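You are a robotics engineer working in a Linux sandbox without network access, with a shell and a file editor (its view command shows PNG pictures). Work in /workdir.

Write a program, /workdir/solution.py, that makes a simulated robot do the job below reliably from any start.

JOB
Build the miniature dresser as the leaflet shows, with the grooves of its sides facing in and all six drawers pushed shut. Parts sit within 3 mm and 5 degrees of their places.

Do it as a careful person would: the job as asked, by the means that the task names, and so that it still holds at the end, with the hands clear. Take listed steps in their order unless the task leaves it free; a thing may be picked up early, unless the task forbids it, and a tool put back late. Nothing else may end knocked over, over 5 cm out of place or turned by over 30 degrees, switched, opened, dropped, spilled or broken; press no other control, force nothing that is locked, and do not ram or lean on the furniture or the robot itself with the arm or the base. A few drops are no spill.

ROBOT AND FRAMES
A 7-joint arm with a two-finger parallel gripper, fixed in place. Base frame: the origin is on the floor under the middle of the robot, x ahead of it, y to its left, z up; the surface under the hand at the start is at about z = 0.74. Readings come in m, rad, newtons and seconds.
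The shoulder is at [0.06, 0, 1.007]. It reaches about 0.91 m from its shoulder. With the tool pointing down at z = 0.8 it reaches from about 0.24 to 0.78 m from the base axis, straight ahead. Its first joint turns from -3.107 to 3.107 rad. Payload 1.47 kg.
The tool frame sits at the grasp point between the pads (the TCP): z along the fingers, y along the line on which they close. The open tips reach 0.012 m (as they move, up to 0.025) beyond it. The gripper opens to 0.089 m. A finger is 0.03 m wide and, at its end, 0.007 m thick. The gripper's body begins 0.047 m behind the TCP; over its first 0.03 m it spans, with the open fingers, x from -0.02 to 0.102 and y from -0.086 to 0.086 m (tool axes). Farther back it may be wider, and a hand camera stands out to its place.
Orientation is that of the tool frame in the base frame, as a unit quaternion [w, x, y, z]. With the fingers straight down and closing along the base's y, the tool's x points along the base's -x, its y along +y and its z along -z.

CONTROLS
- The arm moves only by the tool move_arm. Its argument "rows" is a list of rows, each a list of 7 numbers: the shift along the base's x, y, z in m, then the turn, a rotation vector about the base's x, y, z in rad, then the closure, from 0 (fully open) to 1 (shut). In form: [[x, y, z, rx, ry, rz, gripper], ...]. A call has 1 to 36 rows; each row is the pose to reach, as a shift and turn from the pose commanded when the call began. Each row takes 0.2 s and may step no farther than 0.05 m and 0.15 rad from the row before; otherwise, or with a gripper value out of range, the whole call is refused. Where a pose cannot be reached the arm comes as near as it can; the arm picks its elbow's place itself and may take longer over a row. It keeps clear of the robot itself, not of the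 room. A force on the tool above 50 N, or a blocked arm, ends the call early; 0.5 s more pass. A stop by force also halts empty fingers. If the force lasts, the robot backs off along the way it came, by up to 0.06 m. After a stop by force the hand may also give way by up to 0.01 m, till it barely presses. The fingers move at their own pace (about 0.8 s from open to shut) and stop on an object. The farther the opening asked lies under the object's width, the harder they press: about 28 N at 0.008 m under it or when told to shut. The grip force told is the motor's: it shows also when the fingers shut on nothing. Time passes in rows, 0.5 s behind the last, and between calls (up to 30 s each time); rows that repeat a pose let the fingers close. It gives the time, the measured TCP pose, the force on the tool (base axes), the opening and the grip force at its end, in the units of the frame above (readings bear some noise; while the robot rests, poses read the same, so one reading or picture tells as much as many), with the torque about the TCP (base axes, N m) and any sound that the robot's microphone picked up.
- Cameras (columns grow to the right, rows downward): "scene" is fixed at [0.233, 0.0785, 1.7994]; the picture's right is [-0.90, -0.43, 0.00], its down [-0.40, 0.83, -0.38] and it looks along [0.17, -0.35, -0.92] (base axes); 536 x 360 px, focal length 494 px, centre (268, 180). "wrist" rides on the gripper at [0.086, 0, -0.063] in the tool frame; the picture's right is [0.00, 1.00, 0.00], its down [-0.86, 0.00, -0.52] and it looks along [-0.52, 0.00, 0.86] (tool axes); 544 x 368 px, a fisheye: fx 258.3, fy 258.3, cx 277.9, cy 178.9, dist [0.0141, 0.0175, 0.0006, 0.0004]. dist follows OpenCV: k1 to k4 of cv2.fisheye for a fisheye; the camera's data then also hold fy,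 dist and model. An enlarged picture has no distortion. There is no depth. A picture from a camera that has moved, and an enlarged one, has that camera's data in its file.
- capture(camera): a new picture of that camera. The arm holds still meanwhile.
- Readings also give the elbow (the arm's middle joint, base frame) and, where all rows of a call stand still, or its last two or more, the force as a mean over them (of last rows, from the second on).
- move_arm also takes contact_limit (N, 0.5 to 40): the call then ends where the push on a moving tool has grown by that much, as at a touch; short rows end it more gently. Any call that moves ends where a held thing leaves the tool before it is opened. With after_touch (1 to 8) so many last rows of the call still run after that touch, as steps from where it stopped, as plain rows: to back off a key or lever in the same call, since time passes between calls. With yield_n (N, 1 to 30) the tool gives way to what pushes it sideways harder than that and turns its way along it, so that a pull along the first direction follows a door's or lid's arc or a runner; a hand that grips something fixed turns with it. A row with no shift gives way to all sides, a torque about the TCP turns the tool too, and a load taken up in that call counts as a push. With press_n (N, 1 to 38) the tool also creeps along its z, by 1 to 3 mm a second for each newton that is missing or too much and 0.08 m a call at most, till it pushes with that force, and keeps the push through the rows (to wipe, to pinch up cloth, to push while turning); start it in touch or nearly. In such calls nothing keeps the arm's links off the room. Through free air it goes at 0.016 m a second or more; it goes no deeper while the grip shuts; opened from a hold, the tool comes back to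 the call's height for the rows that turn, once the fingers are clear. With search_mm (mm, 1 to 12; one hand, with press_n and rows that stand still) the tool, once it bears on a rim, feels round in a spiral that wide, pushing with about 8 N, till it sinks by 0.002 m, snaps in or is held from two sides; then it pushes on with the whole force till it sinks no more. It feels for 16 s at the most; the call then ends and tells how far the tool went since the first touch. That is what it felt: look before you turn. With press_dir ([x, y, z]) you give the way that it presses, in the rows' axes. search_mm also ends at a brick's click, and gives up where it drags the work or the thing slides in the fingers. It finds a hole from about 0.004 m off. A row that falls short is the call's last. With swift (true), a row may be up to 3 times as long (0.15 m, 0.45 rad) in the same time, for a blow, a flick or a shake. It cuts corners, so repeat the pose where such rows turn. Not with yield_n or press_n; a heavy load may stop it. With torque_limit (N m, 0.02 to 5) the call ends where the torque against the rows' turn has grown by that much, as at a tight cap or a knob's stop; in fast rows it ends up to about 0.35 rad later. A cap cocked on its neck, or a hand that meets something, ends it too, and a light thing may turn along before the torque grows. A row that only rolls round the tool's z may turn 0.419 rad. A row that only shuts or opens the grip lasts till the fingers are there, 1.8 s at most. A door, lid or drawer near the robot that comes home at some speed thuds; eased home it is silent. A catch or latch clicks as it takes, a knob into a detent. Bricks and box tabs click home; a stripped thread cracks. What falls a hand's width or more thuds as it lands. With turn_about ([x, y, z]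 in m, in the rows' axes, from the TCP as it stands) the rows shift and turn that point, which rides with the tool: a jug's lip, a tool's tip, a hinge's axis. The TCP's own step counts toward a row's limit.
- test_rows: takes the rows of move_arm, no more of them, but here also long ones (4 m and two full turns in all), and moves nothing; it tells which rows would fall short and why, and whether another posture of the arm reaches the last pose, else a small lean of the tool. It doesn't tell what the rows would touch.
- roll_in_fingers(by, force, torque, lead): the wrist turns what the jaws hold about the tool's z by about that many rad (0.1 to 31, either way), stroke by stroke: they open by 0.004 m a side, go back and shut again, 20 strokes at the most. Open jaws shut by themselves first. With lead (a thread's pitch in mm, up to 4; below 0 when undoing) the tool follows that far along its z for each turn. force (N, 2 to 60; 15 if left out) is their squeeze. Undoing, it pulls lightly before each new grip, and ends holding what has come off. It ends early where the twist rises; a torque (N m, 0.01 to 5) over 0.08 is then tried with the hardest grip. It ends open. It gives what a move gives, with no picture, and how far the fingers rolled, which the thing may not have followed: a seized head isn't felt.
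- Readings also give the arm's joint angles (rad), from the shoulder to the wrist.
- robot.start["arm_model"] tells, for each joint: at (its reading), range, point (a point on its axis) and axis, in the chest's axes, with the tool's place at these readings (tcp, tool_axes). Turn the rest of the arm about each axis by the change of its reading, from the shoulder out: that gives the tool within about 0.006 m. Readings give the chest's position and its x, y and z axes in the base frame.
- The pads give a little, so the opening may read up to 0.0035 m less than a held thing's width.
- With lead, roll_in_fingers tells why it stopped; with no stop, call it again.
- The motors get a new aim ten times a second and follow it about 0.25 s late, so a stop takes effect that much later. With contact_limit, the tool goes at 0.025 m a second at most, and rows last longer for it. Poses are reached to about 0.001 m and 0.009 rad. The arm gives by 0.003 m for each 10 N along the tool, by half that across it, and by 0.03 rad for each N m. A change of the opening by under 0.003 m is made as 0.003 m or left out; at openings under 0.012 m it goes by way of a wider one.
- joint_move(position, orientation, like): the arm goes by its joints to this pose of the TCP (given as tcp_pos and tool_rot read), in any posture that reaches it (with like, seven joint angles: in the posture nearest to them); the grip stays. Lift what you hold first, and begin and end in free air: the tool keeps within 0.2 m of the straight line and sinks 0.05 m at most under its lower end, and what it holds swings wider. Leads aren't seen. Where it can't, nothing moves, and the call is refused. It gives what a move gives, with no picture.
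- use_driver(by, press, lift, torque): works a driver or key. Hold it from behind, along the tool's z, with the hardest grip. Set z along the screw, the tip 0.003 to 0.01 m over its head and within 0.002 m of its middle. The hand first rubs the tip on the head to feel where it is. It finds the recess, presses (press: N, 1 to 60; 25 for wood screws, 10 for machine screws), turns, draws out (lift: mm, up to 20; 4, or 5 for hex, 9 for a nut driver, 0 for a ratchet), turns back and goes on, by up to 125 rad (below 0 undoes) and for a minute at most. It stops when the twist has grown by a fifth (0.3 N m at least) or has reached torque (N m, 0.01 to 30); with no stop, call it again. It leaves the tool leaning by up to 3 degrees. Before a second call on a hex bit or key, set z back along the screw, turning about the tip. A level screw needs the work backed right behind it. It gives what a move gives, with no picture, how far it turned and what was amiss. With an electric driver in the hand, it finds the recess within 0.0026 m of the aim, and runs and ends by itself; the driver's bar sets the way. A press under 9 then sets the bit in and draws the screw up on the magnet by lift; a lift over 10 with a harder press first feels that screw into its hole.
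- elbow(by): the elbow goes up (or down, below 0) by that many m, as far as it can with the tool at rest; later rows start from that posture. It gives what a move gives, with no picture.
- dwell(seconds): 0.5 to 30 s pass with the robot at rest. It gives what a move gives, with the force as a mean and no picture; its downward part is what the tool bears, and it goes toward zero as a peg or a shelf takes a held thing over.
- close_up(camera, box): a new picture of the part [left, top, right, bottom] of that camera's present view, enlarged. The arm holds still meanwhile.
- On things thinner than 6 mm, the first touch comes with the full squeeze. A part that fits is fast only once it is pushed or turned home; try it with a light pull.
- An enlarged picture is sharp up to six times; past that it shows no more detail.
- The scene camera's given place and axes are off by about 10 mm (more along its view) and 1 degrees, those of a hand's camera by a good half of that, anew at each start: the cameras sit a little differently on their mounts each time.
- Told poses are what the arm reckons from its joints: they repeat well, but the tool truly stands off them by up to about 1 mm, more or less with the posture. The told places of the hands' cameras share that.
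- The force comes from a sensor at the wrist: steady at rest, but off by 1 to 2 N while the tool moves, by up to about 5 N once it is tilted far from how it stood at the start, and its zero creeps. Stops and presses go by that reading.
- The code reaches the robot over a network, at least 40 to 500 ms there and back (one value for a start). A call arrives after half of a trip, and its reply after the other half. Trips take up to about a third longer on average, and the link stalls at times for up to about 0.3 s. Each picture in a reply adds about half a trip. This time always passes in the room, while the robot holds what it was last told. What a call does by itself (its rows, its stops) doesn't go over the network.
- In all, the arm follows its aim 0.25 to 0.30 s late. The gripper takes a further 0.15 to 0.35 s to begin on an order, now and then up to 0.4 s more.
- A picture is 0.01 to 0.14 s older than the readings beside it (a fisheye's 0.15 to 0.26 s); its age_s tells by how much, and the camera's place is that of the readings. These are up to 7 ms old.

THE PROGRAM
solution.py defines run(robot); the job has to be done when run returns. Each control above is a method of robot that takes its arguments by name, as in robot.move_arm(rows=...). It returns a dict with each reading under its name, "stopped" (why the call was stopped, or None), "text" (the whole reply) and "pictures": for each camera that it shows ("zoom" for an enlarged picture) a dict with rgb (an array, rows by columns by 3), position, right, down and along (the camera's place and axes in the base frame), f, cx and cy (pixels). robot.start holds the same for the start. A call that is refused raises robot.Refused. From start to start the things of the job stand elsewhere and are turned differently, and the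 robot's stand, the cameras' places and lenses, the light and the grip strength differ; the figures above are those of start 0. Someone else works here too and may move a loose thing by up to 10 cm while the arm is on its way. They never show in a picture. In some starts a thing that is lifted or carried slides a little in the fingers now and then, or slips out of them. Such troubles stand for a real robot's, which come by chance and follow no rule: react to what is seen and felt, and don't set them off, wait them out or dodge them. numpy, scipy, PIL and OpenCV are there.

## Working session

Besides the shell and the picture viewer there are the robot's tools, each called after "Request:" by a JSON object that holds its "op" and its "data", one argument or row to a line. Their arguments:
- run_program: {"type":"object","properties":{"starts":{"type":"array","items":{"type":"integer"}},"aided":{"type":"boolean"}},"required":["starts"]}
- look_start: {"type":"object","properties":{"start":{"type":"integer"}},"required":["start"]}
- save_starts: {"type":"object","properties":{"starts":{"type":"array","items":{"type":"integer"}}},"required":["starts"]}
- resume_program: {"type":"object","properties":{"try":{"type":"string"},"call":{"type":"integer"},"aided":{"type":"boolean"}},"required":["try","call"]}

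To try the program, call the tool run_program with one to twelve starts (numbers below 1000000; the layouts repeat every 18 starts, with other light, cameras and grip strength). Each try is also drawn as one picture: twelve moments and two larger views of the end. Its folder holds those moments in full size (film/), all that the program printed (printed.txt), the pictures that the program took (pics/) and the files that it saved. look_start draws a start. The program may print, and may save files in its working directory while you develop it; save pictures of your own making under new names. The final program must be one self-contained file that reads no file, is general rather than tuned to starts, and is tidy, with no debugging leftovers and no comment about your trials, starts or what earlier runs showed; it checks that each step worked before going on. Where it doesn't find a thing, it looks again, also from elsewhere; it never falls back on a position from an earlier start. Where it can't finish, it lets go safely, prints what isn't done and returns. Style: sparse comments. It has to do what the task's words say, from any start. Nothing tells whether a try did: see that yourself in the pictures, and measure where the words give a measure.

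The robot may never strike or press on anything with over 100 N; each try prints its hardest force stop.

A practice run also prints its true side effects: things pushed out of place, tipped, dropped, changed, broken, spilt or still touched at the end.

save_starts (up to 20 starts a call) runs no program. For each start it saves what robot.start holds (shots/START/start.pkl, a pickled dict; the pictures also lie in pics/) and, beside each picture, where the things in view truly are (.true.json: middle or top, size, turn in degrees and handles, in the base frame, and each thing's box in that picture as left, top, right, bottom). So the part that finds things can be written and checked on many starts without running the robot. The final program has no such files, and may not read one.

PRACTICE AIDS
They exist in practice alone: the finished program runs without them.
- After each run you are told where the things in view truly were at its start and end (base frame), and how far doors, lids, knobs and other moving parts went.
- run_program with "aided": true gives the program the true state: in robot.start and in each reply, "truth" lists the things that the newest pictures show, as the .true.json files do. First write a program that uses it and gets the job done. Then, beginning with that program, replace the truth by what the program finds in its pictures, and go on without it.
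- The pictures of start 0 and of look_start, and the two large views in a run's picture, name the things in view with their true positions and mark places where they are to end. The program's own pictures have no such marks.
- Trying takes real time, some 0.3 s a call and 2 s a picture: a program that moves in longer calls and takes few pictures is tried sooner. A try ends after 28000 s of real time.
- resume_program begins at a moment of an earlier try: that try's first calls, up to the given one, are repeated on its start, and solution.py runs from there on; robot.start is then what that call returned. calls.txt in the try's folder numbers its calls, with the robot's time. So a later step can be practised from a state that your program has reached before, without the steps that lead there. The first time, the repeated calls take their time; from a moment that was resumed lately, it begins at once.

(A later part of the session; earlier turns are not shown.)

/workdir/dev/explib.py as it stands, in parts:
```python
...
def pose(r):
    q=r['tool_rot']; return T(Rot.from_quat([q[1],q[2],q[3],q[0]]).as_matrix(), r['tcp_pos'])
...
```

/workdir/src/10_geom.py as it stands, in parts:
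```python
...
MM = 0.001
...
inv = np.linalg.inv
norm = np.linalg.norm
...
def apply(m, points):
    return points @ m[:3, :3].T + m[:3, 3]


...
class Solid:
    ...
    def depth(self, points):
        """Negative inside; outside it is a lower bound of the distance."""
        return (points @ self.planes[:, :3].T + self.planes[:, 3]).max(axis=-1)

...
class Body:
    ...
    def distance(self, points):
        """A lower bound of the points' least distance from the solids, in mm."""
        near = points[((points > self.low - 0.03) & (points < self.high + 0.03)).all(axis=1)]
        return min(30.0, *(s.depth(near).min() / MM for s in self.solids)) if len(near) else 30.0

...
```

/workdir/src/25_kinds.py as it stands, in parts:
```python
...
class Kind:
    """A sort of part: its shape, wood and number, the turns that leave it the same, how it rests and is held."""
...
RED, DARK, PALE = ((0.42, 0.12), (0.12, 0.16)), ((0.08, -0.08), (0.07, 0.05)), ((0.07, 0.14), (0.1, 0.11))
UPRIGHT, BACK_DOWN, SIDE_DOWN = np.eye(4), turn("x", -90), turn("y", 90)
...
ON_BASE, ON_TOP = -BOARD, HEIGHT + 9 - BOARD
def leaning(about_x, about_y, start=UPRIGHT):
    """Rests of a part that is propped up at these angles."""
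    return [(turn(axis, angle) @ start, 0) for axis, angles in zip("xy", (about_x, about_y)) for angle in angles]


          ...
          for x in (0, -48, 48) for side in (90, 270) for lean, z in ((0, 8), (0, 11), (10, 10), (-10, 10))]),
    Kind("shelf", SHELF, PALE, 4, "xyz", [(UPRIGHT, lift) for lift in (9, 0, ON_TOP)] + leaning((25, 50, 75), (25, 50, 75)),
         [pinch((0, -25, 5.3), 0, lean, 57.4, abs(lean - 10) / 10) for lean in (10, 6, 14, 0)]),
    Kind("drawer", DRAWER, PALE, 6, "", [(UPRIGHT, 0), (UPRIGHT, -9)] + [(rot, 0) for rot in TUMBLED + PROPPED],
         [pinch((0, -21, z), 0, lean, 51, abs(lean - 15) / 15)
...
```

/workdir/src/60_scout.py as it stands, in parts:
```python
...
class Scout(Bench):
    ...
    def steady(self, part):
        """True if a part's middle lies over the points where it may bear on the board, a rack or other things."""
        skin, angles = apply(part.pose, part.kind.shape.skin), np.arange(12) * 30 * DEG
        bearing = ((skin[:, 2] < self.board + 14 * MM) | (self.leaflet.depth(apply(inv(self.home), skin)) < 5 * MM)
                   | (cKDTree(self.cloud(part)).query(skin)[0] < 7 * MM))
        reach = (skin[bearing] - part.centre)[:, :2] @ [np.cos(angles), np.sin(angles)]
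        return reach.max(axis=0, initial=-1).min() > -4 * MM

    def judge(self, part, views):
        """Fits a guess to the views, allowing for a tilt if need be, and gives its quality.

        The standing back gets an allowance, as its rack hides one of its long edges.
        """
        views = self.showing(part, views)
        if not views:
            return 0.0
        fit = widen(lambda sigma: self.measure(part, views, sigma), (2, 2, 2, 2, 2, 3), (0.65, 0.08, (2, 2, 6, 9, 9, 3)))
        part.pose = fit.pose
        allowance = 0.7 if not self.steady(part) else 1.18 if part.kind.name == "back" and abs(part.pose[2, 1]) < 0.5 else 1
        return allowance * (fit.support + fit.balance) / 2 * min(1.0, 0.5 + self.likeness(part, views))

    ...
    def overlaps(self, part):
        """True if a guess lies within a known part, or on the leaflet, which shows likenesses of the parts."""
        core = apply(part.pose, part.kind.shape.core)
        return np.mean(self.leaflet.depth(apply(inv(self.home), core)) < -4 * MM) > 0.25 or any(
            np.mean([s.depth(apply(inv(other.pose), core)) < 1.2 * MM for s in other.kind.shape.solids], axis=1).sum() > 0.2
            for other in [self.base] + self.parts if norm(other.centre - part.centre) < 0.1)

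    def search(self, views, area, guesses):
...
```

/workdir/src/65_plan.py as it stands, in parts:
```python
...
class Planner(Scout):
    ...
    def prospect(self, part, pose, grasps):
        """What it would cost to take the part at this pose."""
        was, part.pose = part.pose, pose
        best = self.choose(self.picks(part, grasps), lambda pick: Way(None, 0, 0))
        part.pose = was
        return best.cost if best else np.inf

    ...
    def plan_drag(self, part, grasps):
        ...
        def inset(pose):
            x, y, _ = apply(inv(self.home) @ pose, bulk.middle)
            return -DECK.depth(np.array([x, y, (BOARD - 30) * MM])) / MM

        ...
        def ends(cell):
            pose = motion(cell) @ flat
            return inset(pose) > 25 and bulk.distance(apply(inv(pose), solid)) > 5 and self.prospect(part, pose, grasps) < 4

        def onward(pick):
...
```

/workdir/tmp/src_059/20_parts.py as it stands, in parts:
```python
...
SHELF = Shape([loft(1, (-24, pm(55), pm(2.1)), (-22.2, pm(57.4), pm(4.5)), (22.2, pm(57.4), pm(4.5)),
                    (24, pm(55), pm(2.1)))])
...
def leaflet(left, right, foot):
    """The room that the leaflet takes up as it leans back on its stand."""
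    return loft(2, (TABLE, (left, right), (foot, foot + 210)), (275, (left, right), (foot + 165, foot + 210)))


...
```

```bash
cd /workdir && cat src/70_job.py
```

```text
# ---------------------------------------------------------------- the job

class Builder(Planner):
    """Takes the parts and fits them. `place` is the dresser's pose as the last picture had it, which cancels the
    errors of the arm and the camera."""

    def __init__(self, robot):
        super().__init__(robot)
        self.pick, self.lost, self.place, self.done = None, None, self.site, set()

    # ------------------------------------------------------------ taking and setting down

    def refit(self, part, view, guess):
        part.pose = guess
        if part.kind.thin and abs(guess[2, 2]) > 0.8:
            return self.study(part, view, frame(guess[:3, :3], part.centre), (1.5, 3, 0.6, 4, 0.3, 3))
        return widen(lambda sigma: self.measure(part, [view], sigma),
                     (3, 3, 1.5, 2, 2, 3), (0.62, 0.08, (5, 5, 5, 9, 9, 5)))

    def sight(self, part):
        """Measures a loose part from close by. False if it lies otherwise than was thought."""
        view, was, kind = self.arm.look_at(part.corners, 11), part.pose, part.kind
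        fit = self.refit(part, view, was)
        if fit.balance < 0.45:
            # Its edges may be matched in one direction only, with the part some way off along them.
            ways = [(x, 0) for x in (-8, -4, 4, 8)] if kind.thin else [(-14, 0), (14, 0), (0, -14), (0, 14)]
            other = max((self.refit(part, view, was @ shift(*way)) for way in ways), key=lambda f: f.balance)
            fit = other if other.balance > max(0.45, fit.balance + 0.1) else fit
        part.pose = fit.pose
        if kind.name in ("side", "drawer") and fit.support > 0.35 and not self.identify(part, [view], 8):
            return False
        part.pose = fit.pose
        if fit.support < (0.45 if self.likeness(part, [view]) > 0.25 else 0.65):
            part.pose = was
            raise Trouble(f"the {kind.name} isn't where it was")
        return np.abs(part.corners - apply(was, kind.bulk.corners)).max() < 6 * MM

    def approach(self, pick):
        """Brings the open hand before a part and aims it by sight. False if the pick has to be planned anew."""
        self.pick, pick.part.pose = pick, pick.pose
        self.travel(pick.tool @ shift(z=-STANDOFF), pick.joints)
        self.arm.grip(pick.grasp.width + 2 * pick.room)
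        if not self.sight(pick.part):
            return False
        part = pick.part
        if part.kind.name in RACKED and abs(part.pose[2, 2]) > 0.99 and part.corners[:, 2].min() < self.board + 3 * MM:
            self.stands.append(Part(part.kind, part.pose))
        pick.aim(part.pose)
        return True

    def take(self, pick):
        if ready := self.approach(pick):
            self.grab(pick, *pick.legs())
        return ready

    def drag(self, pick):
        """Presses the fingertips on a flat part and slides it along."""
        arm = self.arm
        if not self.approach(pick):
            return
        missed = arm.move((shift(z=8) @ pick.tool, 6), (shift(z=-5) @ pick.tool, 1), touch=3)
        if not missed:
            arm.move(*[(arm.aim, 1)] * 4, *((m @ arm.aim, 4) for m in pick.motions), press_n=7, press_dir=[0, 0, -1])
            pick.part.pose = pick.goal
        arm.go(arm.pose @ shift(z=-STANDOFF), 8)
        if missed:
            raise Trouble(f"the fingers didn't meet the {pick.part.kind.name}")

    def grab(self, pick, *legs):
        """Goes in along these legs, grips and lifts."""
        arm, start = self.arm, self.arm.aim
        if arm.move(*legs, touch=6):
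            arm.grip(max(0.0, pick.grasp.width - 9))
            if self.gripping():
                self.held = pick.part
                self.hold = pick.hold = inv(arm.pose) @ legs[-1][0] @ inv(pick.grasp.pose)
                arm.go(shift(z=25) @ arm.aim, 5)
                self.check_hold(10)
                return
            arm.grip(pick.grasp.width + 2 * pick.room)
        arm.go(start, 8)
        raise Trouble(f"the fingers didn't get hold of the {pick.part.kind.name}")

    def scoop(self, slot, pick):
        """Lays a flat rail over the top's front edge, then tilts it up with one finger and takes it by its faces."""
        part, lift = pick.part, shift(z=-6.5)
        self.set_down(self.site @ LEDGE)
        pick = self.pick = self.choose([Pick(part, self.site @ SCOOPED, grasp, 6, 0) for grasp in SLANTED],
                                       lambda p: self.way_in(slot, part, p.grasp, 0))
        if not pick:
            raise Trouble("it can't be reached from below")
        self.arm.grip(pick.grasp.width + 2 * pick.room)
        self.travel(lift @ pick.tool @ shift(z=-STANDOFF), pick.joints)
        if not self.locate(self.arm.look_at(part.corners, 40), slot):
            raise Trouble("the dresser isn't where it was")
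        pick.aim(self.place @ SCOOPED)
        self.grab(pick, (lift @ pick.tool @ shift(z=-30), 8), (lift @ pick.tool, 3), (pick.tool, 2))

    def gripping(self):
        return abs(self.arm.opening - self.pick.grasp.width) < 2.4

    def in_hand(self, view, sigma):
        """Fits the held part. A pose that would leave nothing of it between the pads counts for nothing."""
        fit = self.study(self.held, view, view.tool @ shift(z=12), sigma)
        x, _, z = apply(inv(view.tool) @ fit.pose, self.held.kind.shape.skin).T / MM
        if not np.any((np.abs(x) < 17) & (z < tip(view.opening) + 1.5)):
            fit.support = fit.evidence = 0.0
        return fit

    def lowered(self, hold, way):
        """A hold after a slide of this many mm down between the pads."""
        return shift(*(-way * self.arm.pose[2, :3] * [1, 0, 1])) @ hold

    def slid(self, view, hold):
        """The best fit for a held part that has slid from this hold."""
        part, fits = self.held, []
        for way in (7, 14, 21, 28):
            part.pose = view.tool @ self.lowered(hold, way)
            part.pose = self.in_hand(view, (4, 1, 3, 1, 0.5 if part.kind.thin else 3, 1)).pose
            fits.append(self.in_hand(view, (1, 1, 1, 1, 0.5, 1)))
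        return max(fits, key=lambda f: f.evidence)

    def measure_hold(self, margin, hanging=True):
        """Measures how the held part sits in the fingers. Gives the picture if that shows it."""
        part, kind, pick = self.held, self.held.kind, self.pick
        view = self.arm.look_at(apply(self.arm.pose @ self.hold, kind.shape.corners), margin)
        # An edge-on view tells little, so each such fit starts from the hold as it was taken, lest errors add up.
        hold = pick.hold if kind.thin else self.hold
        part.pose = view.tool @ hold
        doubts = [(1, 1, 2, 1, 0.8, 1), (0.7, 0.08, (3, 1, 4, 1, 2, 1))] if kind.thin else [
            (0.8, 0.4, 0.7, 0.4, 0.6, 0.6), (0.85, 0.03, (2, 0.4, 2, 0.6, 3, 1)), (0.58, 0.08, (7, 0.5, 7, 1, 10, 1.5))]
        fit = widen(lambda sigma: self.in_hand(view, sigma), *doubts)
        if hanging and fit.support < 0.6:
            other = self.slid(view, hold)
            if other.support > fit.support + (0.04 if kind.thin else 0.1) and other.evidence > fit.evidence + 2:
                fit, pick.hold, pick.slid = other, inv(view.tool) @ other.pose, True
        if fit.support > 0.35:
            self.hold = inv(view.tool) @ fit.pose
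        part.pose = view.tool @ self.hold
        return view if fit.support > 0.35 else None

    def check_hold(self, margin, hanging=True):
        """Makes sure of the held part. A thin one that has slid can't be measured well enough, and is taken anew."""
        view, kind = self.measure_hold(margin, hanging), self.held.kind
        if not view or not self.gripping():
            raise Trouble(f"the {kind.name} isn't seen in the fingers")
        if kind.thin and self.pick.slid:
            raise Trouble(f"the {kind.name} has slid in the fingers")
        return view

    def let_go(self, way=None):
        """Opens the fingers and draws back, along the tool or by this shift."""
        arm, part, self.held = self.arm, self.held, None
        part.pose = arm.pose @ self.hold
        arm.grip(self.pick.grasp.width + 8)
        arm.go(arm.aim @ shift(z=-STANDOFF) if way is None else way @ arm.aim, 8)

    def set_down(self, pose, seed=None, doubt=0, nudges=(0,)):
        """Lowers the held part to this pose, or by `doubt` mm more, until it touches. Where it touches early, as on
        the top of a rack, it is tried farther across by each of the nudges (mm)."""
        arm, tool = self.arm, pose @ inv(self.hold)
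        if np.any(np.greater(gap(arm.pose, tool), (27, 5))):
            way = self.strain([shift(z=25) @ tool, tool])
            if not way and seed is None:
                raise Trouble("the place is out of reach")
            self.travel(shift(z=25) @ tool, way.joints if way else seed)
            self.measure_hold(10)
            tool = pose @ inv(self.hold)
        heights, shape = np.minimum((16, 5), (arm.pose - tool)[2, 3] / MM), self.held.kind.shape
        for nudge in nudges:
            aside = shift(*(nudge * pose[:3, np.argmin(shape.size)])) @ tool
            if nudge:
                arm.go(shift(z=4) @ arm.aim, 2)
            arm.move(*((shift(z=z) @ aside, 4) for z in heights), (shift(z=-1.5 - doubt) @ aside, 1), touch=4)
            if (arm.pose - tool)[2, 3] < 7 * MM:
                break
        self.let_go()

    def put_back(self):
        """Returns the held part to its rack, or to where it lay. One that isn't seen may hang lower than it did."""
        pick = self.pick
        if not self.measure_hold(10) and not pick.slid:
            self.hold = self.lowered(pick.hold, 25)
        if pick.rack:
            self.set_down(*pick.rack, doubt=30, nudges=(0, 2, -2, 4, -4))
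        else:
            self.set_down(pick.pose, pick.joints, doubt=30)

    def make_room(self, slot):
        """Moves a part to a free place, to take it better or to get it out of the way."""
        wanted = [p for p in self.loose if p.kind is slot.kind]
        centres = [p.centre for p in wanted] + [(self.site @ slot.approach)[:3, 3]]
        blockers = self.blockers(slot, slot.kind.grasps[0])

        def rank(part):
            return 0.05 * part.moves - (part in blockers) + min(norm(part.centre - c) for c in centres)

        movable = [p for p in self.loose if p in wanted + blockers or p.kind.name == "drawer"]
        for part in sorted((p for p in movable if wanted and p.kind.name != "back" and rank(p) < 0.2), key=rank):
            if found := self.plan_move(slot, part):
                if self.take(found[0]):
                    part.moves += 1
                    self.set_down(found[1])
                return
            if found := part in wanted and self.plan_drag(part, HANDLES.get(part.kind.name, FLAT)):
                part.moves += 1
                self.drag(found)
                return
        raise Trouble(f"no {slot.kind.name} can be brought to its place")

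    # ------------------------------------------------------------ fitting

    def locate(self, view, slot):
        """Takes the dresser's pose from a view. False if the view doesn't show it."""
        fit = self.match(view, slot)
        shown = fit.support > (0.36 if gap(fit.pose, self.place)[0] < 2 else 0.47)
        if shown:
            self.place = fit.pose
            self.follow(fit.pose)
        return shown

    def tool_for(self, pose):
        return self.place @ pose @ inv(self.hold)

    def outward(self, slot, distance):
        return shift(*(self.site[:3, :3] @ slot.out * distance))

    def standing(self, slot):
        """How far each corner of the held part stands out from its seat (mm)."""
        corners, pose = slot.kind.shape.corners, inv(self.place) @ self.arm.pose @ self.hold
        return (apply(pose, corners) - apply(slot.seat, corners)) @ slot.out / MM

    def gauge(self, slot, hanging):
        """Measures the held part and the dresser in one picture. False if it doesn't show the dresser."""
        return self.locate(self.check_hold(20, hanging=hanging), slot)

    def line_up(self, slot):
        for first in (True, False, False, False):
            if not self.gauge(slot, hanging=first) and first:
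                raise Trouble("the dresser isn't where it was")
            goal = self.tool_for(slot.ready)
            length, angle = gap(self.arm.pose, goal)
            self.arm.move((goal, 3), touch=6)
            early = self.standing(slot).min() - slot.stroke
            if self.arm.stopped and not slot.slides and early > 6:
                self.hold = self.pick.hold = self.lowered(self.hold, early)
                self.pick.slid = True
            elif length < 2.5 and angle < 1.2:
                return

    def feed(self, slot, nudge, *legs):
        self.arm.move(*((self.tool_for(nudge @ pose), pace) for pose, pace in legs), touch=5)
        self.gauge(slot, hanging=False)
        return self.standing(slot)

    def back_out(self, slot, clear):
        """Draws the held part straight out, till it is this far (mm) from engaging."""
        self.arm.go(self.outward(slot, max(0.0, slot.stroke + clear - self.standing(slot).min())) @ self.arm.aim, 2.5)

    def push_in(self, slot, stop):
        """Lines the held part up and feeds it in, backing out for another try where it catches."""
        entry = [(pose, 1) for pose in slot.entry]
        for nudge in slot.nudges:
            self.line_up(slot)
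            if slot.slides:
                out = self.feed(slot, nudge, *entry)
                if out.mean() < slot.stroke - 3.5:
                    out = self.feed(slot, nudge, (slot.at(stop), 2))
            else:
                out = self.feed(slot, nudge, *entry, (slot.at(2), 2.5), (slot.at(-1.5), 1))
            if out.max() < (stop + 9 if slot.slides else 3 if slot.kind.thin else slot.stroke - 5):
                return out.mean()
            self.back_out(slot, 4)
        raise Trouble("it doesn't go in")

    def shut(self, slot, out):
        """Pushes a shelf or drawer home with the fingertips, one each side of the knob."""
        arm, opening = self.arm, 22
        # The higher a drawer lies, the farther the back leans away behind it until `snug` has been at it.
        height, overlap, end = (9, 0, -0.028 * slot.seat[2, 3] / MM) if slot.kind.name == "drawer" else (-1, 3, 0.3)
        for lean in (18, 15, 24):
            tips = shift(0, -24, height) @ DOWN @ turn("y", -lean) @ shift(15, 0, overlap - tip(opening))
            ready, near, flush, home = (self.place @ slot.at(d) @ tips for d in (out + 18, out + 3, min(out, 3), end))
            if way := self.strain([ready, home]):
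                arm.grip(opening)
                self.travel(ready, way.joints)
                arm.move((near, 5), (flush, 2.5), (home, 1), touch=9)
                arm.go(shift(z=42) @ self.outward(slot, 28) @ arm.aim, 10)
                arm.grip(72)
                return
        raise Trouble("the fingers can't reach it to push it shut")

    def snug(self):
        """Drawers drag their shelves in, which tips the back in its groove. One fingertip draws it upright again."""
        arm, opening, slot = self.arm, 80, SLOTS[3]
        tips = min((shift(0, 25.2, 66) @ turn("x", -11) @ shift(y=-opening / 2) @ turn("z", side) @ DOWN
                    @ shift(z=-tip(opening)) for side in (90, 270)), key=lambda t: gap(arm.aim, self.site @ t)[1])
        behind = shift(y=7) @ tips
        if way := self.strain([self.site @ behind @ shift(z=-STANDOFF), self.site @ tips]):
            arm.grip(opening)
            self.travel(self.site @ behind @ shift(z=-STANDOFF), way.joints)
            if self.locate(arm.look_at(self.base.corners, 50), slot):
                if arm.move((self.place @ behind, 5), touch=4):
                    arm.move((self.place @ tips, 1), touch=4)
                    arm.go(self.place @ behind, 3)
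                arm.go(arm.aim @ shift(z=-STANDOFF), 8)

    def spot(self, part, view):
        """The pose of a fitted part in the dresser's frame, if the view shows it in or before its place."""
        slot, kind, was = part.slot, part.kind, part.pose
        if slot.slides:
            guesses = [(0, kind.front, (0.4, 4, 0.25, 0.3, 0.3, 0.5))]
            guesses += [(out, kind.bulk, (0.6, 5, 0.8, 2, 0.5, 1.5)) for out in (12, 24, 36)]
        else:
            guesses = [(0, kind.bulk, (1, 1.5, 1.5, 1.5, 1, 1)), (slot.stroke / 2, kind.bulk, (3, 3, 5, 3, 3, 2))]
        for out, shape, sigma in guesses:
            part.pose = self.place @ slot.at(out)
            fit = self.measure(part, [view], sigma, shape)
            part.pose = was
            if fit.support > (0.6 if out else 0.48) and (slot.slides or fit.balance > 0.33):
                return inv(self.place) @ fit.pose
        return None

    def examine(self, part):
        """How far a fitted part stands out of its place (mm), and whether it sits well. Doubt gets a second look."""
        slot, middle, verdicts = part.slot, part.kind.shape.middle, []
        looks = [(), (0, 20, -20), (-35, 35, -60, 60)]
        for sides in looks[1:] if part.kind.thin else looks:
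            if sides and not self.visit(self.vantage(part.centre, 230, side, 12) for side in sides):
                continue
            view = self.arm.look_at(apply(self.site @ slot.seat, part.kind.bulk.corners), 22)
            seen = self.spot(part, view) if self.locate(view, slot) else None
            if seen is not None:
                offset, angle = (apply(seen, middle) - apply(slot.seat, middle)) / MM, gap(seen, slot.seat)[1]
                out = offset @ slot.out
                sits = -3.2 < out < 2.3 and norm(offset - out * slot.out) < 2.5 and angle < 4
                part.pose = self.site @ (slot.seat if sits and angle < 0.8 else seen)
                verdicts.append((out, sits))
                if sits or slot.slides or len(verdicts) > 1:
                    break
        if not verdicts:
            self.lost = part
            raise Trouble("it isn't seen in its place")
        return verdicts[-1]

    def confirm(self, part):
        """Checks a fitted part. One that slides is pushed again if need be; any other is then taken anew."""
        slot = part.slot
        self.done.discard(slot)
        out, sits = self.examine(part)
        for _ in range(2):
            if slot.slides and out > 1.5:
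                self.shut(slot, out)
                out, sits = self.examine(part)
        if not sits:
            part.slot = slot if slot.slides else None
            raise Trouble("it doesn't sit in its place")
        self.done.add(slot)

    def install(self, slot):
        part = self.held
        way = self.way_in(slot, part, Grasp(inv(self.hold), self.pick.grasp.width), -3)
        if not way:
            raise Trouble("it can't be fitted as it is held")
        self.place = self.site
        self.travel(self.tool_for(slot.approach), way.joints)
        try:
            out = self.push_in(slot, way.stop)
        except (Trouble, self.robot.Refused):
            self.back_out(slot, 18)
            raise
        part.slot = slot
        self.let_go(self.outward(slot, 38) if slot.slides else None)
        if slot.slides:
            self.shut(slot, out)
        part.pose = self.site @ slot.seat

    # ------------------------------------------------------------ the steps

    def step(self, slot):
        """Does the next thing that this slot needs."""
        wanted = [p for p in self.loose if p.kind is slot.kind]
        if fitted := [p for p in self.parts if p.slot is slot]:
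            self.confirm(fitted[0])
        elif pick := self.plan(slot, wanted):
            if self.take(pick):
                self.install(slot)
        elif pick := slot.name == "rail" and self.plan_flat(wanted):
            if self.take(pick):
                self.scoop(slot, pick)
                self.install(slot)
        elif pick := self.plan_rack(wanted):
            if self.take(pick):
                self.put_back()
        else:
            self.make_room(slot)

    def recover(self, slot):
        """Puts back what is still held, and looks again where things may have changed."""
        pick, centre = self.pick, self.arm.pose[:3, 3]
        if self.held and self.gripping():
            self.failed.append(pick.tool)
            self.put_back()
            centre = pick.part.centre
        elif pick and not self.held:
            self.failed.append(pick.tool)
        lost, self.held, self.lost, self.pick = self.held or self.lost, None, None, None
        count = len(self.parts) + (not any(p.kind is slot.kind and p.slot in (None, slot) for p in self.parts))
        if lost:
            self.parts.remove(lost)
        self.review(count, centre)
        self.find_dresser(slot)
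        if lost and lost.kind is slot.kind and self.lacking(slot.kind) and len(self.parts) < count:
            lost.slot, lost.pose = slot, self.site @ slot.seat
            self.parts.append(lost)

    def fill(self, slot):
        self.pick, self.failed, self.setbacks, troubled = None, [], 0, False
        for _ in range(20):
            try:
                if troubled:
                    self.recover(slot)
                troubled = False
                self.step(slot)
            except (Trouble, self.robot.Refused) as trouble:
                print(f"{slot.name}: {trouble}")
                self.setbacks, troubled = self.setbacks + 1, True
            if slot in self.done or self.setbacks > 6:
                break
        if slot not in self.done:
            raise Trouble(f"the {slot.name} couldn't be fitted")

    def prepare(self):
        for last in (False, False, True):
            try:
                self.find_base()
                self.calibrate()
                break
            except Trouble:
                if last:
                    raise
        self.review(len(SLOTS))
        self.note_racks()

    def assemble(self):
        """Fills the slots in the leaflet's order, then checks the drawers once more from the front."""
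        for slot in SLOTS:
            if slot not in self.done:
                self.fill(slot)
        with contextlib.suppress(Trouble):
            self.snug()
        self.visit(self.vantage(apply(self.site, np.array([0, -27, 45]) * MM), 220, side, 12) for side in (0, 20, -20))
        for slot in SLOTS:
            if slot.kind.name == "drawer":
                self.fill(slot)

    def build(self):
        self.prepare()
        self.assemble()

    def withdraw(self):
        """Sets down what is still held, and takes the hand well clear."""
        if self.held and self.gripping():
            try:
                self.put_back()
            except Trouble:
                if self.held:
                    self.arm.move((shift(z=-350) @ self.arm.aim, 5), touch=4)
                    self.let_go()
        self.held = None
        self.overlook(self.base.centre, 380)


def run(robot):
    builder = Builder(robot)
    for task in (builder.build, builder.withdraw):
        try:
            task()
        except (Trouble, robot.Refused) as trouble:
            print(f"Stopped: {trouble}.")
    undone = [slot.name for slot in SLOTS if slot not in builder.done]
    print(f"Not done: {', '.join(undone)}." if undone else "The dresser is built and its drawers are shut.")
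```

```bash
cd /workdir && python3 - <<'E'
from tmp.sub import sub
sub('src/25_kinds.py','''    Kind("shelf", SHELF, PALE, 4, "xyz", [(UPRIGHT, lift) for lift in (9, 0, ON_TOP)] + leaning((25, 50, 75), (25, 50, 75)),
''','''    Kind("shelf", SHELF, PALE, 4, "xyz",
         [(UPRIGHT, lift) for lift in (9, 0, ON_TOP)] + leaning((25, 50, 75), (25, 50, 75)),
''')
sub('src/60_scout.py','''        allowance = 0.7 if not self.steady(part) else 1.18 if part.kind.name == "back" and abs(part.pose[2, 1]) < 0.5 else 1
''','''        racked = part.kind.name == "back" and abs(part.pose[2, 1]) < 0.5
        allowance = 0.7 if not self.steady(part) else 1.18 if racked else 1.0
''')
sub('src/60_scout.py','''        return np.mean(self.leaflet.depth(apply(inv(self.home), core)) < -4 * MM) > 0.25 or any(
            np.mean([s.depth(apply(inv(other.pose), core)) < 1.2 * MM for s in other.kind.shape.solids], axis=1).sum() > 0.2
            for other in [self.base] + self.parts if norm(other.centre - part.centre) < 0.1)
''','''        shares = [sum(np.mean(s.depth(apply(inv(other.pose), core)) < 1.2 * MM) for s in other.kind.shape.solids)
                  for other in [self.base] + self.parts if norm(other.centre - part.centre) < 0.1]
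        return max(shares, default=0) > 0.2 or np.mean(self.leaflet.depth(apply(inv(self.home), core)) < -4 * MM) > 0.25
''')
sub('src/65_plan.py','''            return inset(pose) > 25 and bulk.distance(apply(inv(pose), solid)) > 5 and self.prospect(part, pose, grasps) < 4
''','''            roomy = inset(pose) > 25 and bulk.distance(apply(inv(pose), solid)) > 5
            return roomy and self.prospect(part, pose, grasps) < 4
''')
E
awk 'length>123 {print FILENAME": "FNR}' src/*.py; awk 'length>120 {print FILENAME": "FNR}' src/*.py | wc -l; ./mk.sh; cp -r src tmp/src_062; cat dev/p_top.py dev/x_multi.py; cat tmp/show.sh
```

```text
12
2207 solution.py
PLAN = [(0, 1), (1, 1), (2, 1), (3, 0), (4, 3), (15, 3), (5, 2), (8, 2)]

# ---- fault injection (practice only): drops each of the chosen parts several times
DROP = dict(rng=None, left=None, count=0, armed=0)
_install, _move = Builder.install, Arm.move
def install(b, slot):
    if DROP['armed'] > 0:
        DROP['armed'] -= 1; DROP['b'] = b; DROP['name'] = slot.name
        DROP['left'] = WHERE(DROP['rng'])
    try: return _install(b, slot)
    finally: DROP['left'] = None
def move(a, *legs, touch=None, **o):
    if DROP['left'] is None: return _move(a, *legs, touch=touch, **o)
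    if DROP['left'] >= 1 and not touch:
        DROP['left'] -= 1; return _move(a, *legs, touch=touch, **o)
    share, DROP['left'] = min(DROP['left'], 0.3) if touch else DROP['left'], None
    ps = [a.aim] + [l[0] for l in legs]; d = np.cumsum([0] + [gap(p, q)[0] + 1e-3 for p, q in zip(ps, ps[1:])])
    u = np.interp(share * d[-1], d, np.arange(len(d))); n = int(u)
    _move(a, *legs[:n], (between(ps[n], ps[n + 1], u - n), legs[n][1]), touch=touch)
    was = a.closure; a.grip(a.opening + 14); a.closure = was; _move(a, (a.aim, 1))
    b = DROP['b']; DROP['count'] += 1
    print('DROP', DROP['name'], np.round(apply(inv(b.home) @ a.pose @ b.hold, b.held.kind.shape.middle) / MM))
    a.stopped = 'dropped'; b.setbacks = -1
    raise Trouble('')
Builder.install, Arm.move = install, move
_recover = Builder.recover
def recover(b, slot):
    dropped = b.setbacks == 0
    _recover(b, slot)
    if dropped:
        b.failed = []
        print('   lies', *(brief(b, p) for p in b.parts if p.kind is slot.kind and p.slot in (None, slot) and p not in DROP['known']))
    DROP['known'] = list(b.parts)
Builder.recover = recover
def main(b):
    DROP['rng'] = np.random.default_rng(int(abs(b.home[0, 3] * 1e7)) % 100000)
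    for k, times in PLAN:
        slot = SLOTS[k]; DROP['armed'] = times; DROP['known'] = list(b.parts)
        while slot not in b.done:
            before = DROP['count']
            try: b.fill(slot)
            except Trouble as t:
                if DROP['count'] == before or b.setbacks > 6: 
                    print('FAILED', t)
                    if k in (0, 1, 2, 4): return
                    DROP['armed'] = 0; b.held = None; break
                b.recover(slot)
    b.done = set(SLOTS)
def WHERE(rng): return rng.choice([rng.uniform(0, 1), rng.uniform(0, 1), rng.uniform(0.75, 1), rng.uniform(1, 2.3)])
#!/bin/bash
# run from to: condensed log
awk -v a=$2 -v b=$3 '{ if (match($0,/\[[0-9]+\] /)) { n=substr($0,RSTART+1,RLENGTH-3)+0 } } n>=a && n<=b' runs/$1/log.txt | grep -E "${4:-take|!!|==|STOP|set down|  fit }" | sed 's/  */ /g; s/q=\[[^]]*\]//; s/move_arm //; s/; the commanded.*//' | cut -c1-${5:-170}
```

Request:
{"op": "run_program", "data": {
  "starts": [142,143,144,145]
}}

```text
start 142: the program ran to its end; ended at 1277 s after 817 calls; force stops 0; side effects: none; picture: runs/062_start142/film.png
truly, at the start (base frame, m): dresser side middle [0.415, 0.2, 0.805], turned -90.0 degrees; dresser divider middle [0.415, 0.265, 0.805], turned -90.0 degrees; dresser side middle [0.415, 0.33, 0.805], turned 90.0 degrees; dresser back middle [0.502, 0.32, 0.8], turned -90.0 degrees; dresser top middle [0.312, 0.225, 0.762], turned -90.0 degrees; gallery rail middle [0.33, 0.385, 0.763], turned -90.0 degrees; drawer shelf middle [0.31, -0.085, 0.76], turned -90.0 degrees; drawer shelf middle [0.31, -0.165, 0.76], turned -90.0 degrees; drawer shelf middle [0.31, -0.245, 0.76], turned -90.0 degrees; drawer shelf middle [0.31, -0.325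, 0.76], turned -90.0 degrees; miniature drawer middle [0.526, -0.137, 0.762], turned -21.0 degrees; miniature drawer middle [0.489, -0.22, 0.762], turned 170.0 degrees; miniature drawer middle [0.542, -0.336, 0.762], turned 105.0 degrees; miniature drawer middle [0.397, -0.084, 0.762], turned 31.0 degrees; miniature drawer middle [0.415, -0.188, 0.762], turned 83.0 degrees; miniature drawer middle [0.411, -0.29, 0.762], turned -90.0 degrees
truly, at the end (base frame, m): dresser side middle [0.468, 0.111, 0.813], turned -89.0 degrees; dresser divider middle [0.469, 0.05, 0.813], turned -89.0 degrees; dresser side middle [0.47, -0.011, 0.813], turned 91.0 degrees; dresser back middle [0.496, 0.051, 0.807], turned -89.0 degrees; dresser top middle [0.471, 0.051, 0.863], turned -89.0 degrees; gallery rail middle [0.49, 0.051, 0.874], turned -89.0 degrees; drawer shelf middle [0.471, 0.02, 0.83], turned 91.0 degrees; drawer shelf middle [0.47, 0.082, 0.83], turned 91.0 degrees; drawer shelf middle [0.47, 0.082, 0.798], turned 91.0 degrees; drawer shelf middle [0.471, 0.019, 0.798], turned 91.0 degrees; miniature drawer middle [0.467, 0.019, 0.845], turned -88.0 degrees; miniature drawer middle [0.464, 0.082, 0.782], turned -89.0 degrees; miniature drawer middle [0.465, 0.082, 0.813], turned -89.0 degrees; miniature drawer middle [0.466, 0.02, 0.782], turned -89.0 degrees; miniature drawer middle [0.466, 0.019, 0.813], turned -89.0 degrees; miniature drawer middle [0.465, 0.082, 0.845], turned -89.0 degrees
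bottom right drawer: it doesn't go in
The dresser is built and its drawers are shut.

start 143: the program ran to its end; ended at 1273 s after 670 calls; force stops 0; side effects: none; picture: runs/062_start143/film.png
truly, at the start (base frame, m): dresser side middle [0.187, 0.541, 0.805], turned -45.0 degrees; dresser divider middle [0.141, 0.587, 0.805], turned -45.0 degrees; dresser side middle [0.095, 0.633, 0.805], turned 135.0 degrees; dresser back middle [0.164, 0.688, 0.8], turned -45.0 degrees; dresser top middle [0.097, 0.486, 0.762], turned -45.0 degrees; gallery rail middle [-0.004, 0.612, 0.763], turned -45.0 degrees; drawer shelf middle [0.315, 0.265, 0.76], turned -45.0 degrees; drawer shelf middle [0.371, 0.209, 0.76], turned -45.0 degrees; drawer shelf middle [0.428, 0.152, 0.76], turned -45.0 degrees; drawer shelf middle [0.484, 0.095, 0.76], turned -45.0 degrees; miniature drawer middle [0.463, 0.436, 0.762], turned -57.0 degrees; miniature drawer middle [0.534, 0.322, 0.762], turned -45.0 degrees; miniature drawer middle [0.651, 0.257, 0.762], turned 180.0 degrees; miniature drawer middle [0.384, 0.35, 0.762], turned 85.0 degrees; miniature drawer middle [0.437, 0.248, 0.762], turned -25.0 degrees; miniature drawer middle [0.504, 0.18, 0.762], turned 31.0 degrees
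truly, at the end (base frame, m): dresser side middle [0.289, 0.517, 0.813], turned -46.0 degrees; dresser divider middle [0.332, 0.474, 0.813], turned -45.0 degrees; dresser side middle [0.374, 0.43, 0.813], turned 135.0 degrees; dresser top middle [0.333, 0.475, 0.863], turned -45.0 degrees; gallery rail middle [0.347, 0.489, 0.874], turned -45.0 degrees; drawer shelf middle [0.354, 0.452, 0.798], turned 135.0 degrees; drawer shelf middle [0.31, 0.497, 0.798], turned 135.0 degrees; drawer shelf middle [0.31, 0.497, 0.83], turned -45.0 degrees; drawer shelf middle [0.354, 0.453, 0.83], turned -45.0 degrees; miniature drawer middle [0.351, 0.449, 0.845], turned -45.0 degrees; miniature drawer middle [0.308, 0.494, 0.845], turned -45.0 degrees; miniature drawer middle [0.307, 0.493, 0.782], turned -45.0 degrees; miniature drawer middle [0.351, 0.449, 0.782], turned -45.0 degrees; miniature drawer middle [0.351, 0.449, 0.813], turned -45.0 degrees; miniature drawer middle [0.307, 0.494, 0.813], turned -45.0 degrees; dresser plinth middle [0.334, 0.476, 0.759], turned -45.0 degrees
middle right drawer: the fingers didn't get hold of the drawer
The dresser is built and its drawers are shut.

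start 144: the program ran to its end; ended at 1140 s after 669 calls; force stops 0; side effects: none; picture: runs/062_start144/film.png
truly, at the start (base frame, m): dresser side middle [0.506, -0.152, 0.805], turned -135.0 degrees; dresser divider middle [0.552, -0.106, 0.805], turned -135.0 degrees; dresser side middle [0.597, -0.06, 0.805], turned 45.0 degrees; dresser back middle [0.652, -0.129, 0.8], turned -135.0 degrees; dresser top middle [0.45, -0.062, 0.762], turned -135.0 degrees; gallery rail middle [0.576, 0.039, 0.763], turned -135.0 degrees; drawer shelf middle [0.23, -0.279, 0.76], turned -135.0 degrees; drawer shelf middle [0.173, -0.336, 0.76], turned -135.0 degrees; drawer shelf middle [0.117, -0.392, 0.76], turned -135.0 degrees; drawer shelf middle [0.06, -0.449, 0.76], turned -135.0 degrees; miniature drawer middle [0.336, -0.493, 0.762], turned -139.0 degrees; miniature drawer middle [0.061, -0.344, 0.76], turned 50.0 degrees; miniature drawer middle [0.2, -0.603, 0.762], turned 15.0 degrees; miniature drawer middle [0.545, -0.204, 0.762], turned 136.0 degrees; miniature drawer middle [0.23, -0.419, 0.762], turned -150.0 degrees; miniature drawer middle [0.094, -0.533, 0.762], turned -85.0 degrees
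truly, at the end (base frame, m): dresser side middle [0.482, -0.252, 0.813], turned -136.0 degrees; dresser divider middle [0.439, -0.295, 0.813], turned -136.0 degrees; dresser side middle [0.395, -0.337, 0.813], turned 44.0 degrees; dresser top middle [0.44, -0.296, 0.863], turned -136.0 degrees; gallery rail middle [0.454, -0.31, 0.874], turned -136.0 degrees; drawer shelf middle [0.417, -0.317, 0.83], turned 44.0 degrees; drawer shelf middle [0.461, -0.274, 0.83], turned 44.0 degrees; drawer shelf middle [0.461, -0.273, 0.798], turned 45.0 degrees; drawer shelf middle [0.417, -0.317, 0.798], turned 44.0 degrees; miniature drawer middle [0.458, -0.27, 0.845], turned -136.0 degrees; miniature drawer middle [0.458, -0.27, 0.782], turned -136.0 degrees; miniature drawer middle [0.414, -0.314, 0.813], turned -135.0 degrees; miniature drawer middle [0.413, -0.313, 0.782], turned -136.0 degrees; miniature drawer middle [0.414, -0.314, 0.845], turned -136.0 degrees; miniature drawer middle [0.459, -0.27, 0.813], turned -136.0 degrees; dresser plinth middle [0.44, -0.297, 0.759], turned -136.0 degrees
top: the arm was stopped on its way (stopped in row 11: the held thing left the tool; the commanded pose is now the measured one)
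middle left drawer: the arm was stopped on its way (stopped in row 4: the held thing left the tool; the commanded pose is now the measured one)
The dresser is built and its drawers are shut.

start 145: the program ran to its end; ended at 744 s after 453 calls; force stops 0; side effects: none; picture: runs/062_start145/film.png
truly, at the start (base frame, m): dresser side middle [0.223, 0.576, 0.805], turned -45.0 degrees; dresser divider middle [0.177, 0.622, 0.805], turned -45.0 degrees; dresser side middle [0.131, 0.668, 0.805], turned 135.0 degrees; dresser back middle [0.2, 0.723, 0.8], turned -45.0 degrees; dresser top middle [0.132, 0.521, 0.762], turned -45.0 degrees; gallery rail middle [0.032, 0.647, 0.763], turned -45.0 degrees; drawer shelf middle [0.35, 0.301, 0.76], turned -45.0 degrees; drawer shelf middle [0.407, 0.244, 0.76], turned -45.0 degrees; drawer shelf middle [0.463, 0.187, 0.76], turned -45.0 degrees; drawer shelf middle [0.52, 0.131, 0.76], turned -45.0 degrees; miniature drawer middle [0.625, 0.165, 0.761], turned 104.0 degrees; miniature drawer middle [0.582, 0.371, 0.762], turned -66.0 degrees; miniature drawer middle [0.676, 0.249, 0.762], turned -180.0 degrees; miniature drawer middle [0.438, 0.342, 0.762], turned 2.0 degrees; miniature drawer middle [0.276, 0.335, 0.762], turned 110.0 degrees; miniature drawer middle [0.542, 0.226, 0.762], turned -137.0 degrees
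truly, at the end (base frame, m): dresser side middle [0.322, 0.549, 0.813], turned -45.0 degrees; dresser divider middle [0.365, 0.506, 0.813], turned -45.0 degrees; dresser side middle [0.408, 0.463, 0.813], turned 135.0 degrees; dresser back middle [0.385, 0.525, 0.807], turned 135.0 degrees; dresser top middle [0.367, 0.507, 0.863], turned -45.0 degrees; gallery rail middle [0.032, 0.647, 0.763], turned -45.0 degrees; drawer shelf middle [0.343, 0.528, 0.83], turned 134.0 degrees; drawer shelf middle [0.387, 0.484, 0.798], turned 135.0 degrees; drawer shelf middle [0.463, 0.187, 0.76], turned -45.0 degrees; drawer shelf middle [0.343, 0.528, 0.798], turned 134.0 degrees; miniature drawer middle [0.626, 0.164, 0.761], turned 105.0 degrees; miniature drawer middle [0.582, 0.371, 0.762], turned -66.0 degrees; miniature drawer middle [0.676, 0.249, 0.762], turned -180.0 degrees; miniature drawer middle [0.479, 0.407, 0.762], turned 15.0 degrees; miniature drawer middle [0.277, 0.357, 0.762], turned 105.0 degrees; miniature drawer middle [0.542, 0.226, 0.762], turned -137.0 degrees
upper right shelf: no shelf can be brought to its place
upper right shelf: no shelf can be brought to its place
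upper right shelf: no shelf can be brought to its place
upper right shelf: no shelf can be brought to its place
upper right shelf: no shelf can be brought to its place
upper right shelf: no shelf can be brought to its place
upper right shelf: no shelf can be brought to its place
Stopped: the upper right shelf couldn't be fitted.
Not done: upper right shelf, bottom left drawer, bottom right drawer, middle left drawer, middle right drawer, upper left drawer, upper right drawer, rail.
```

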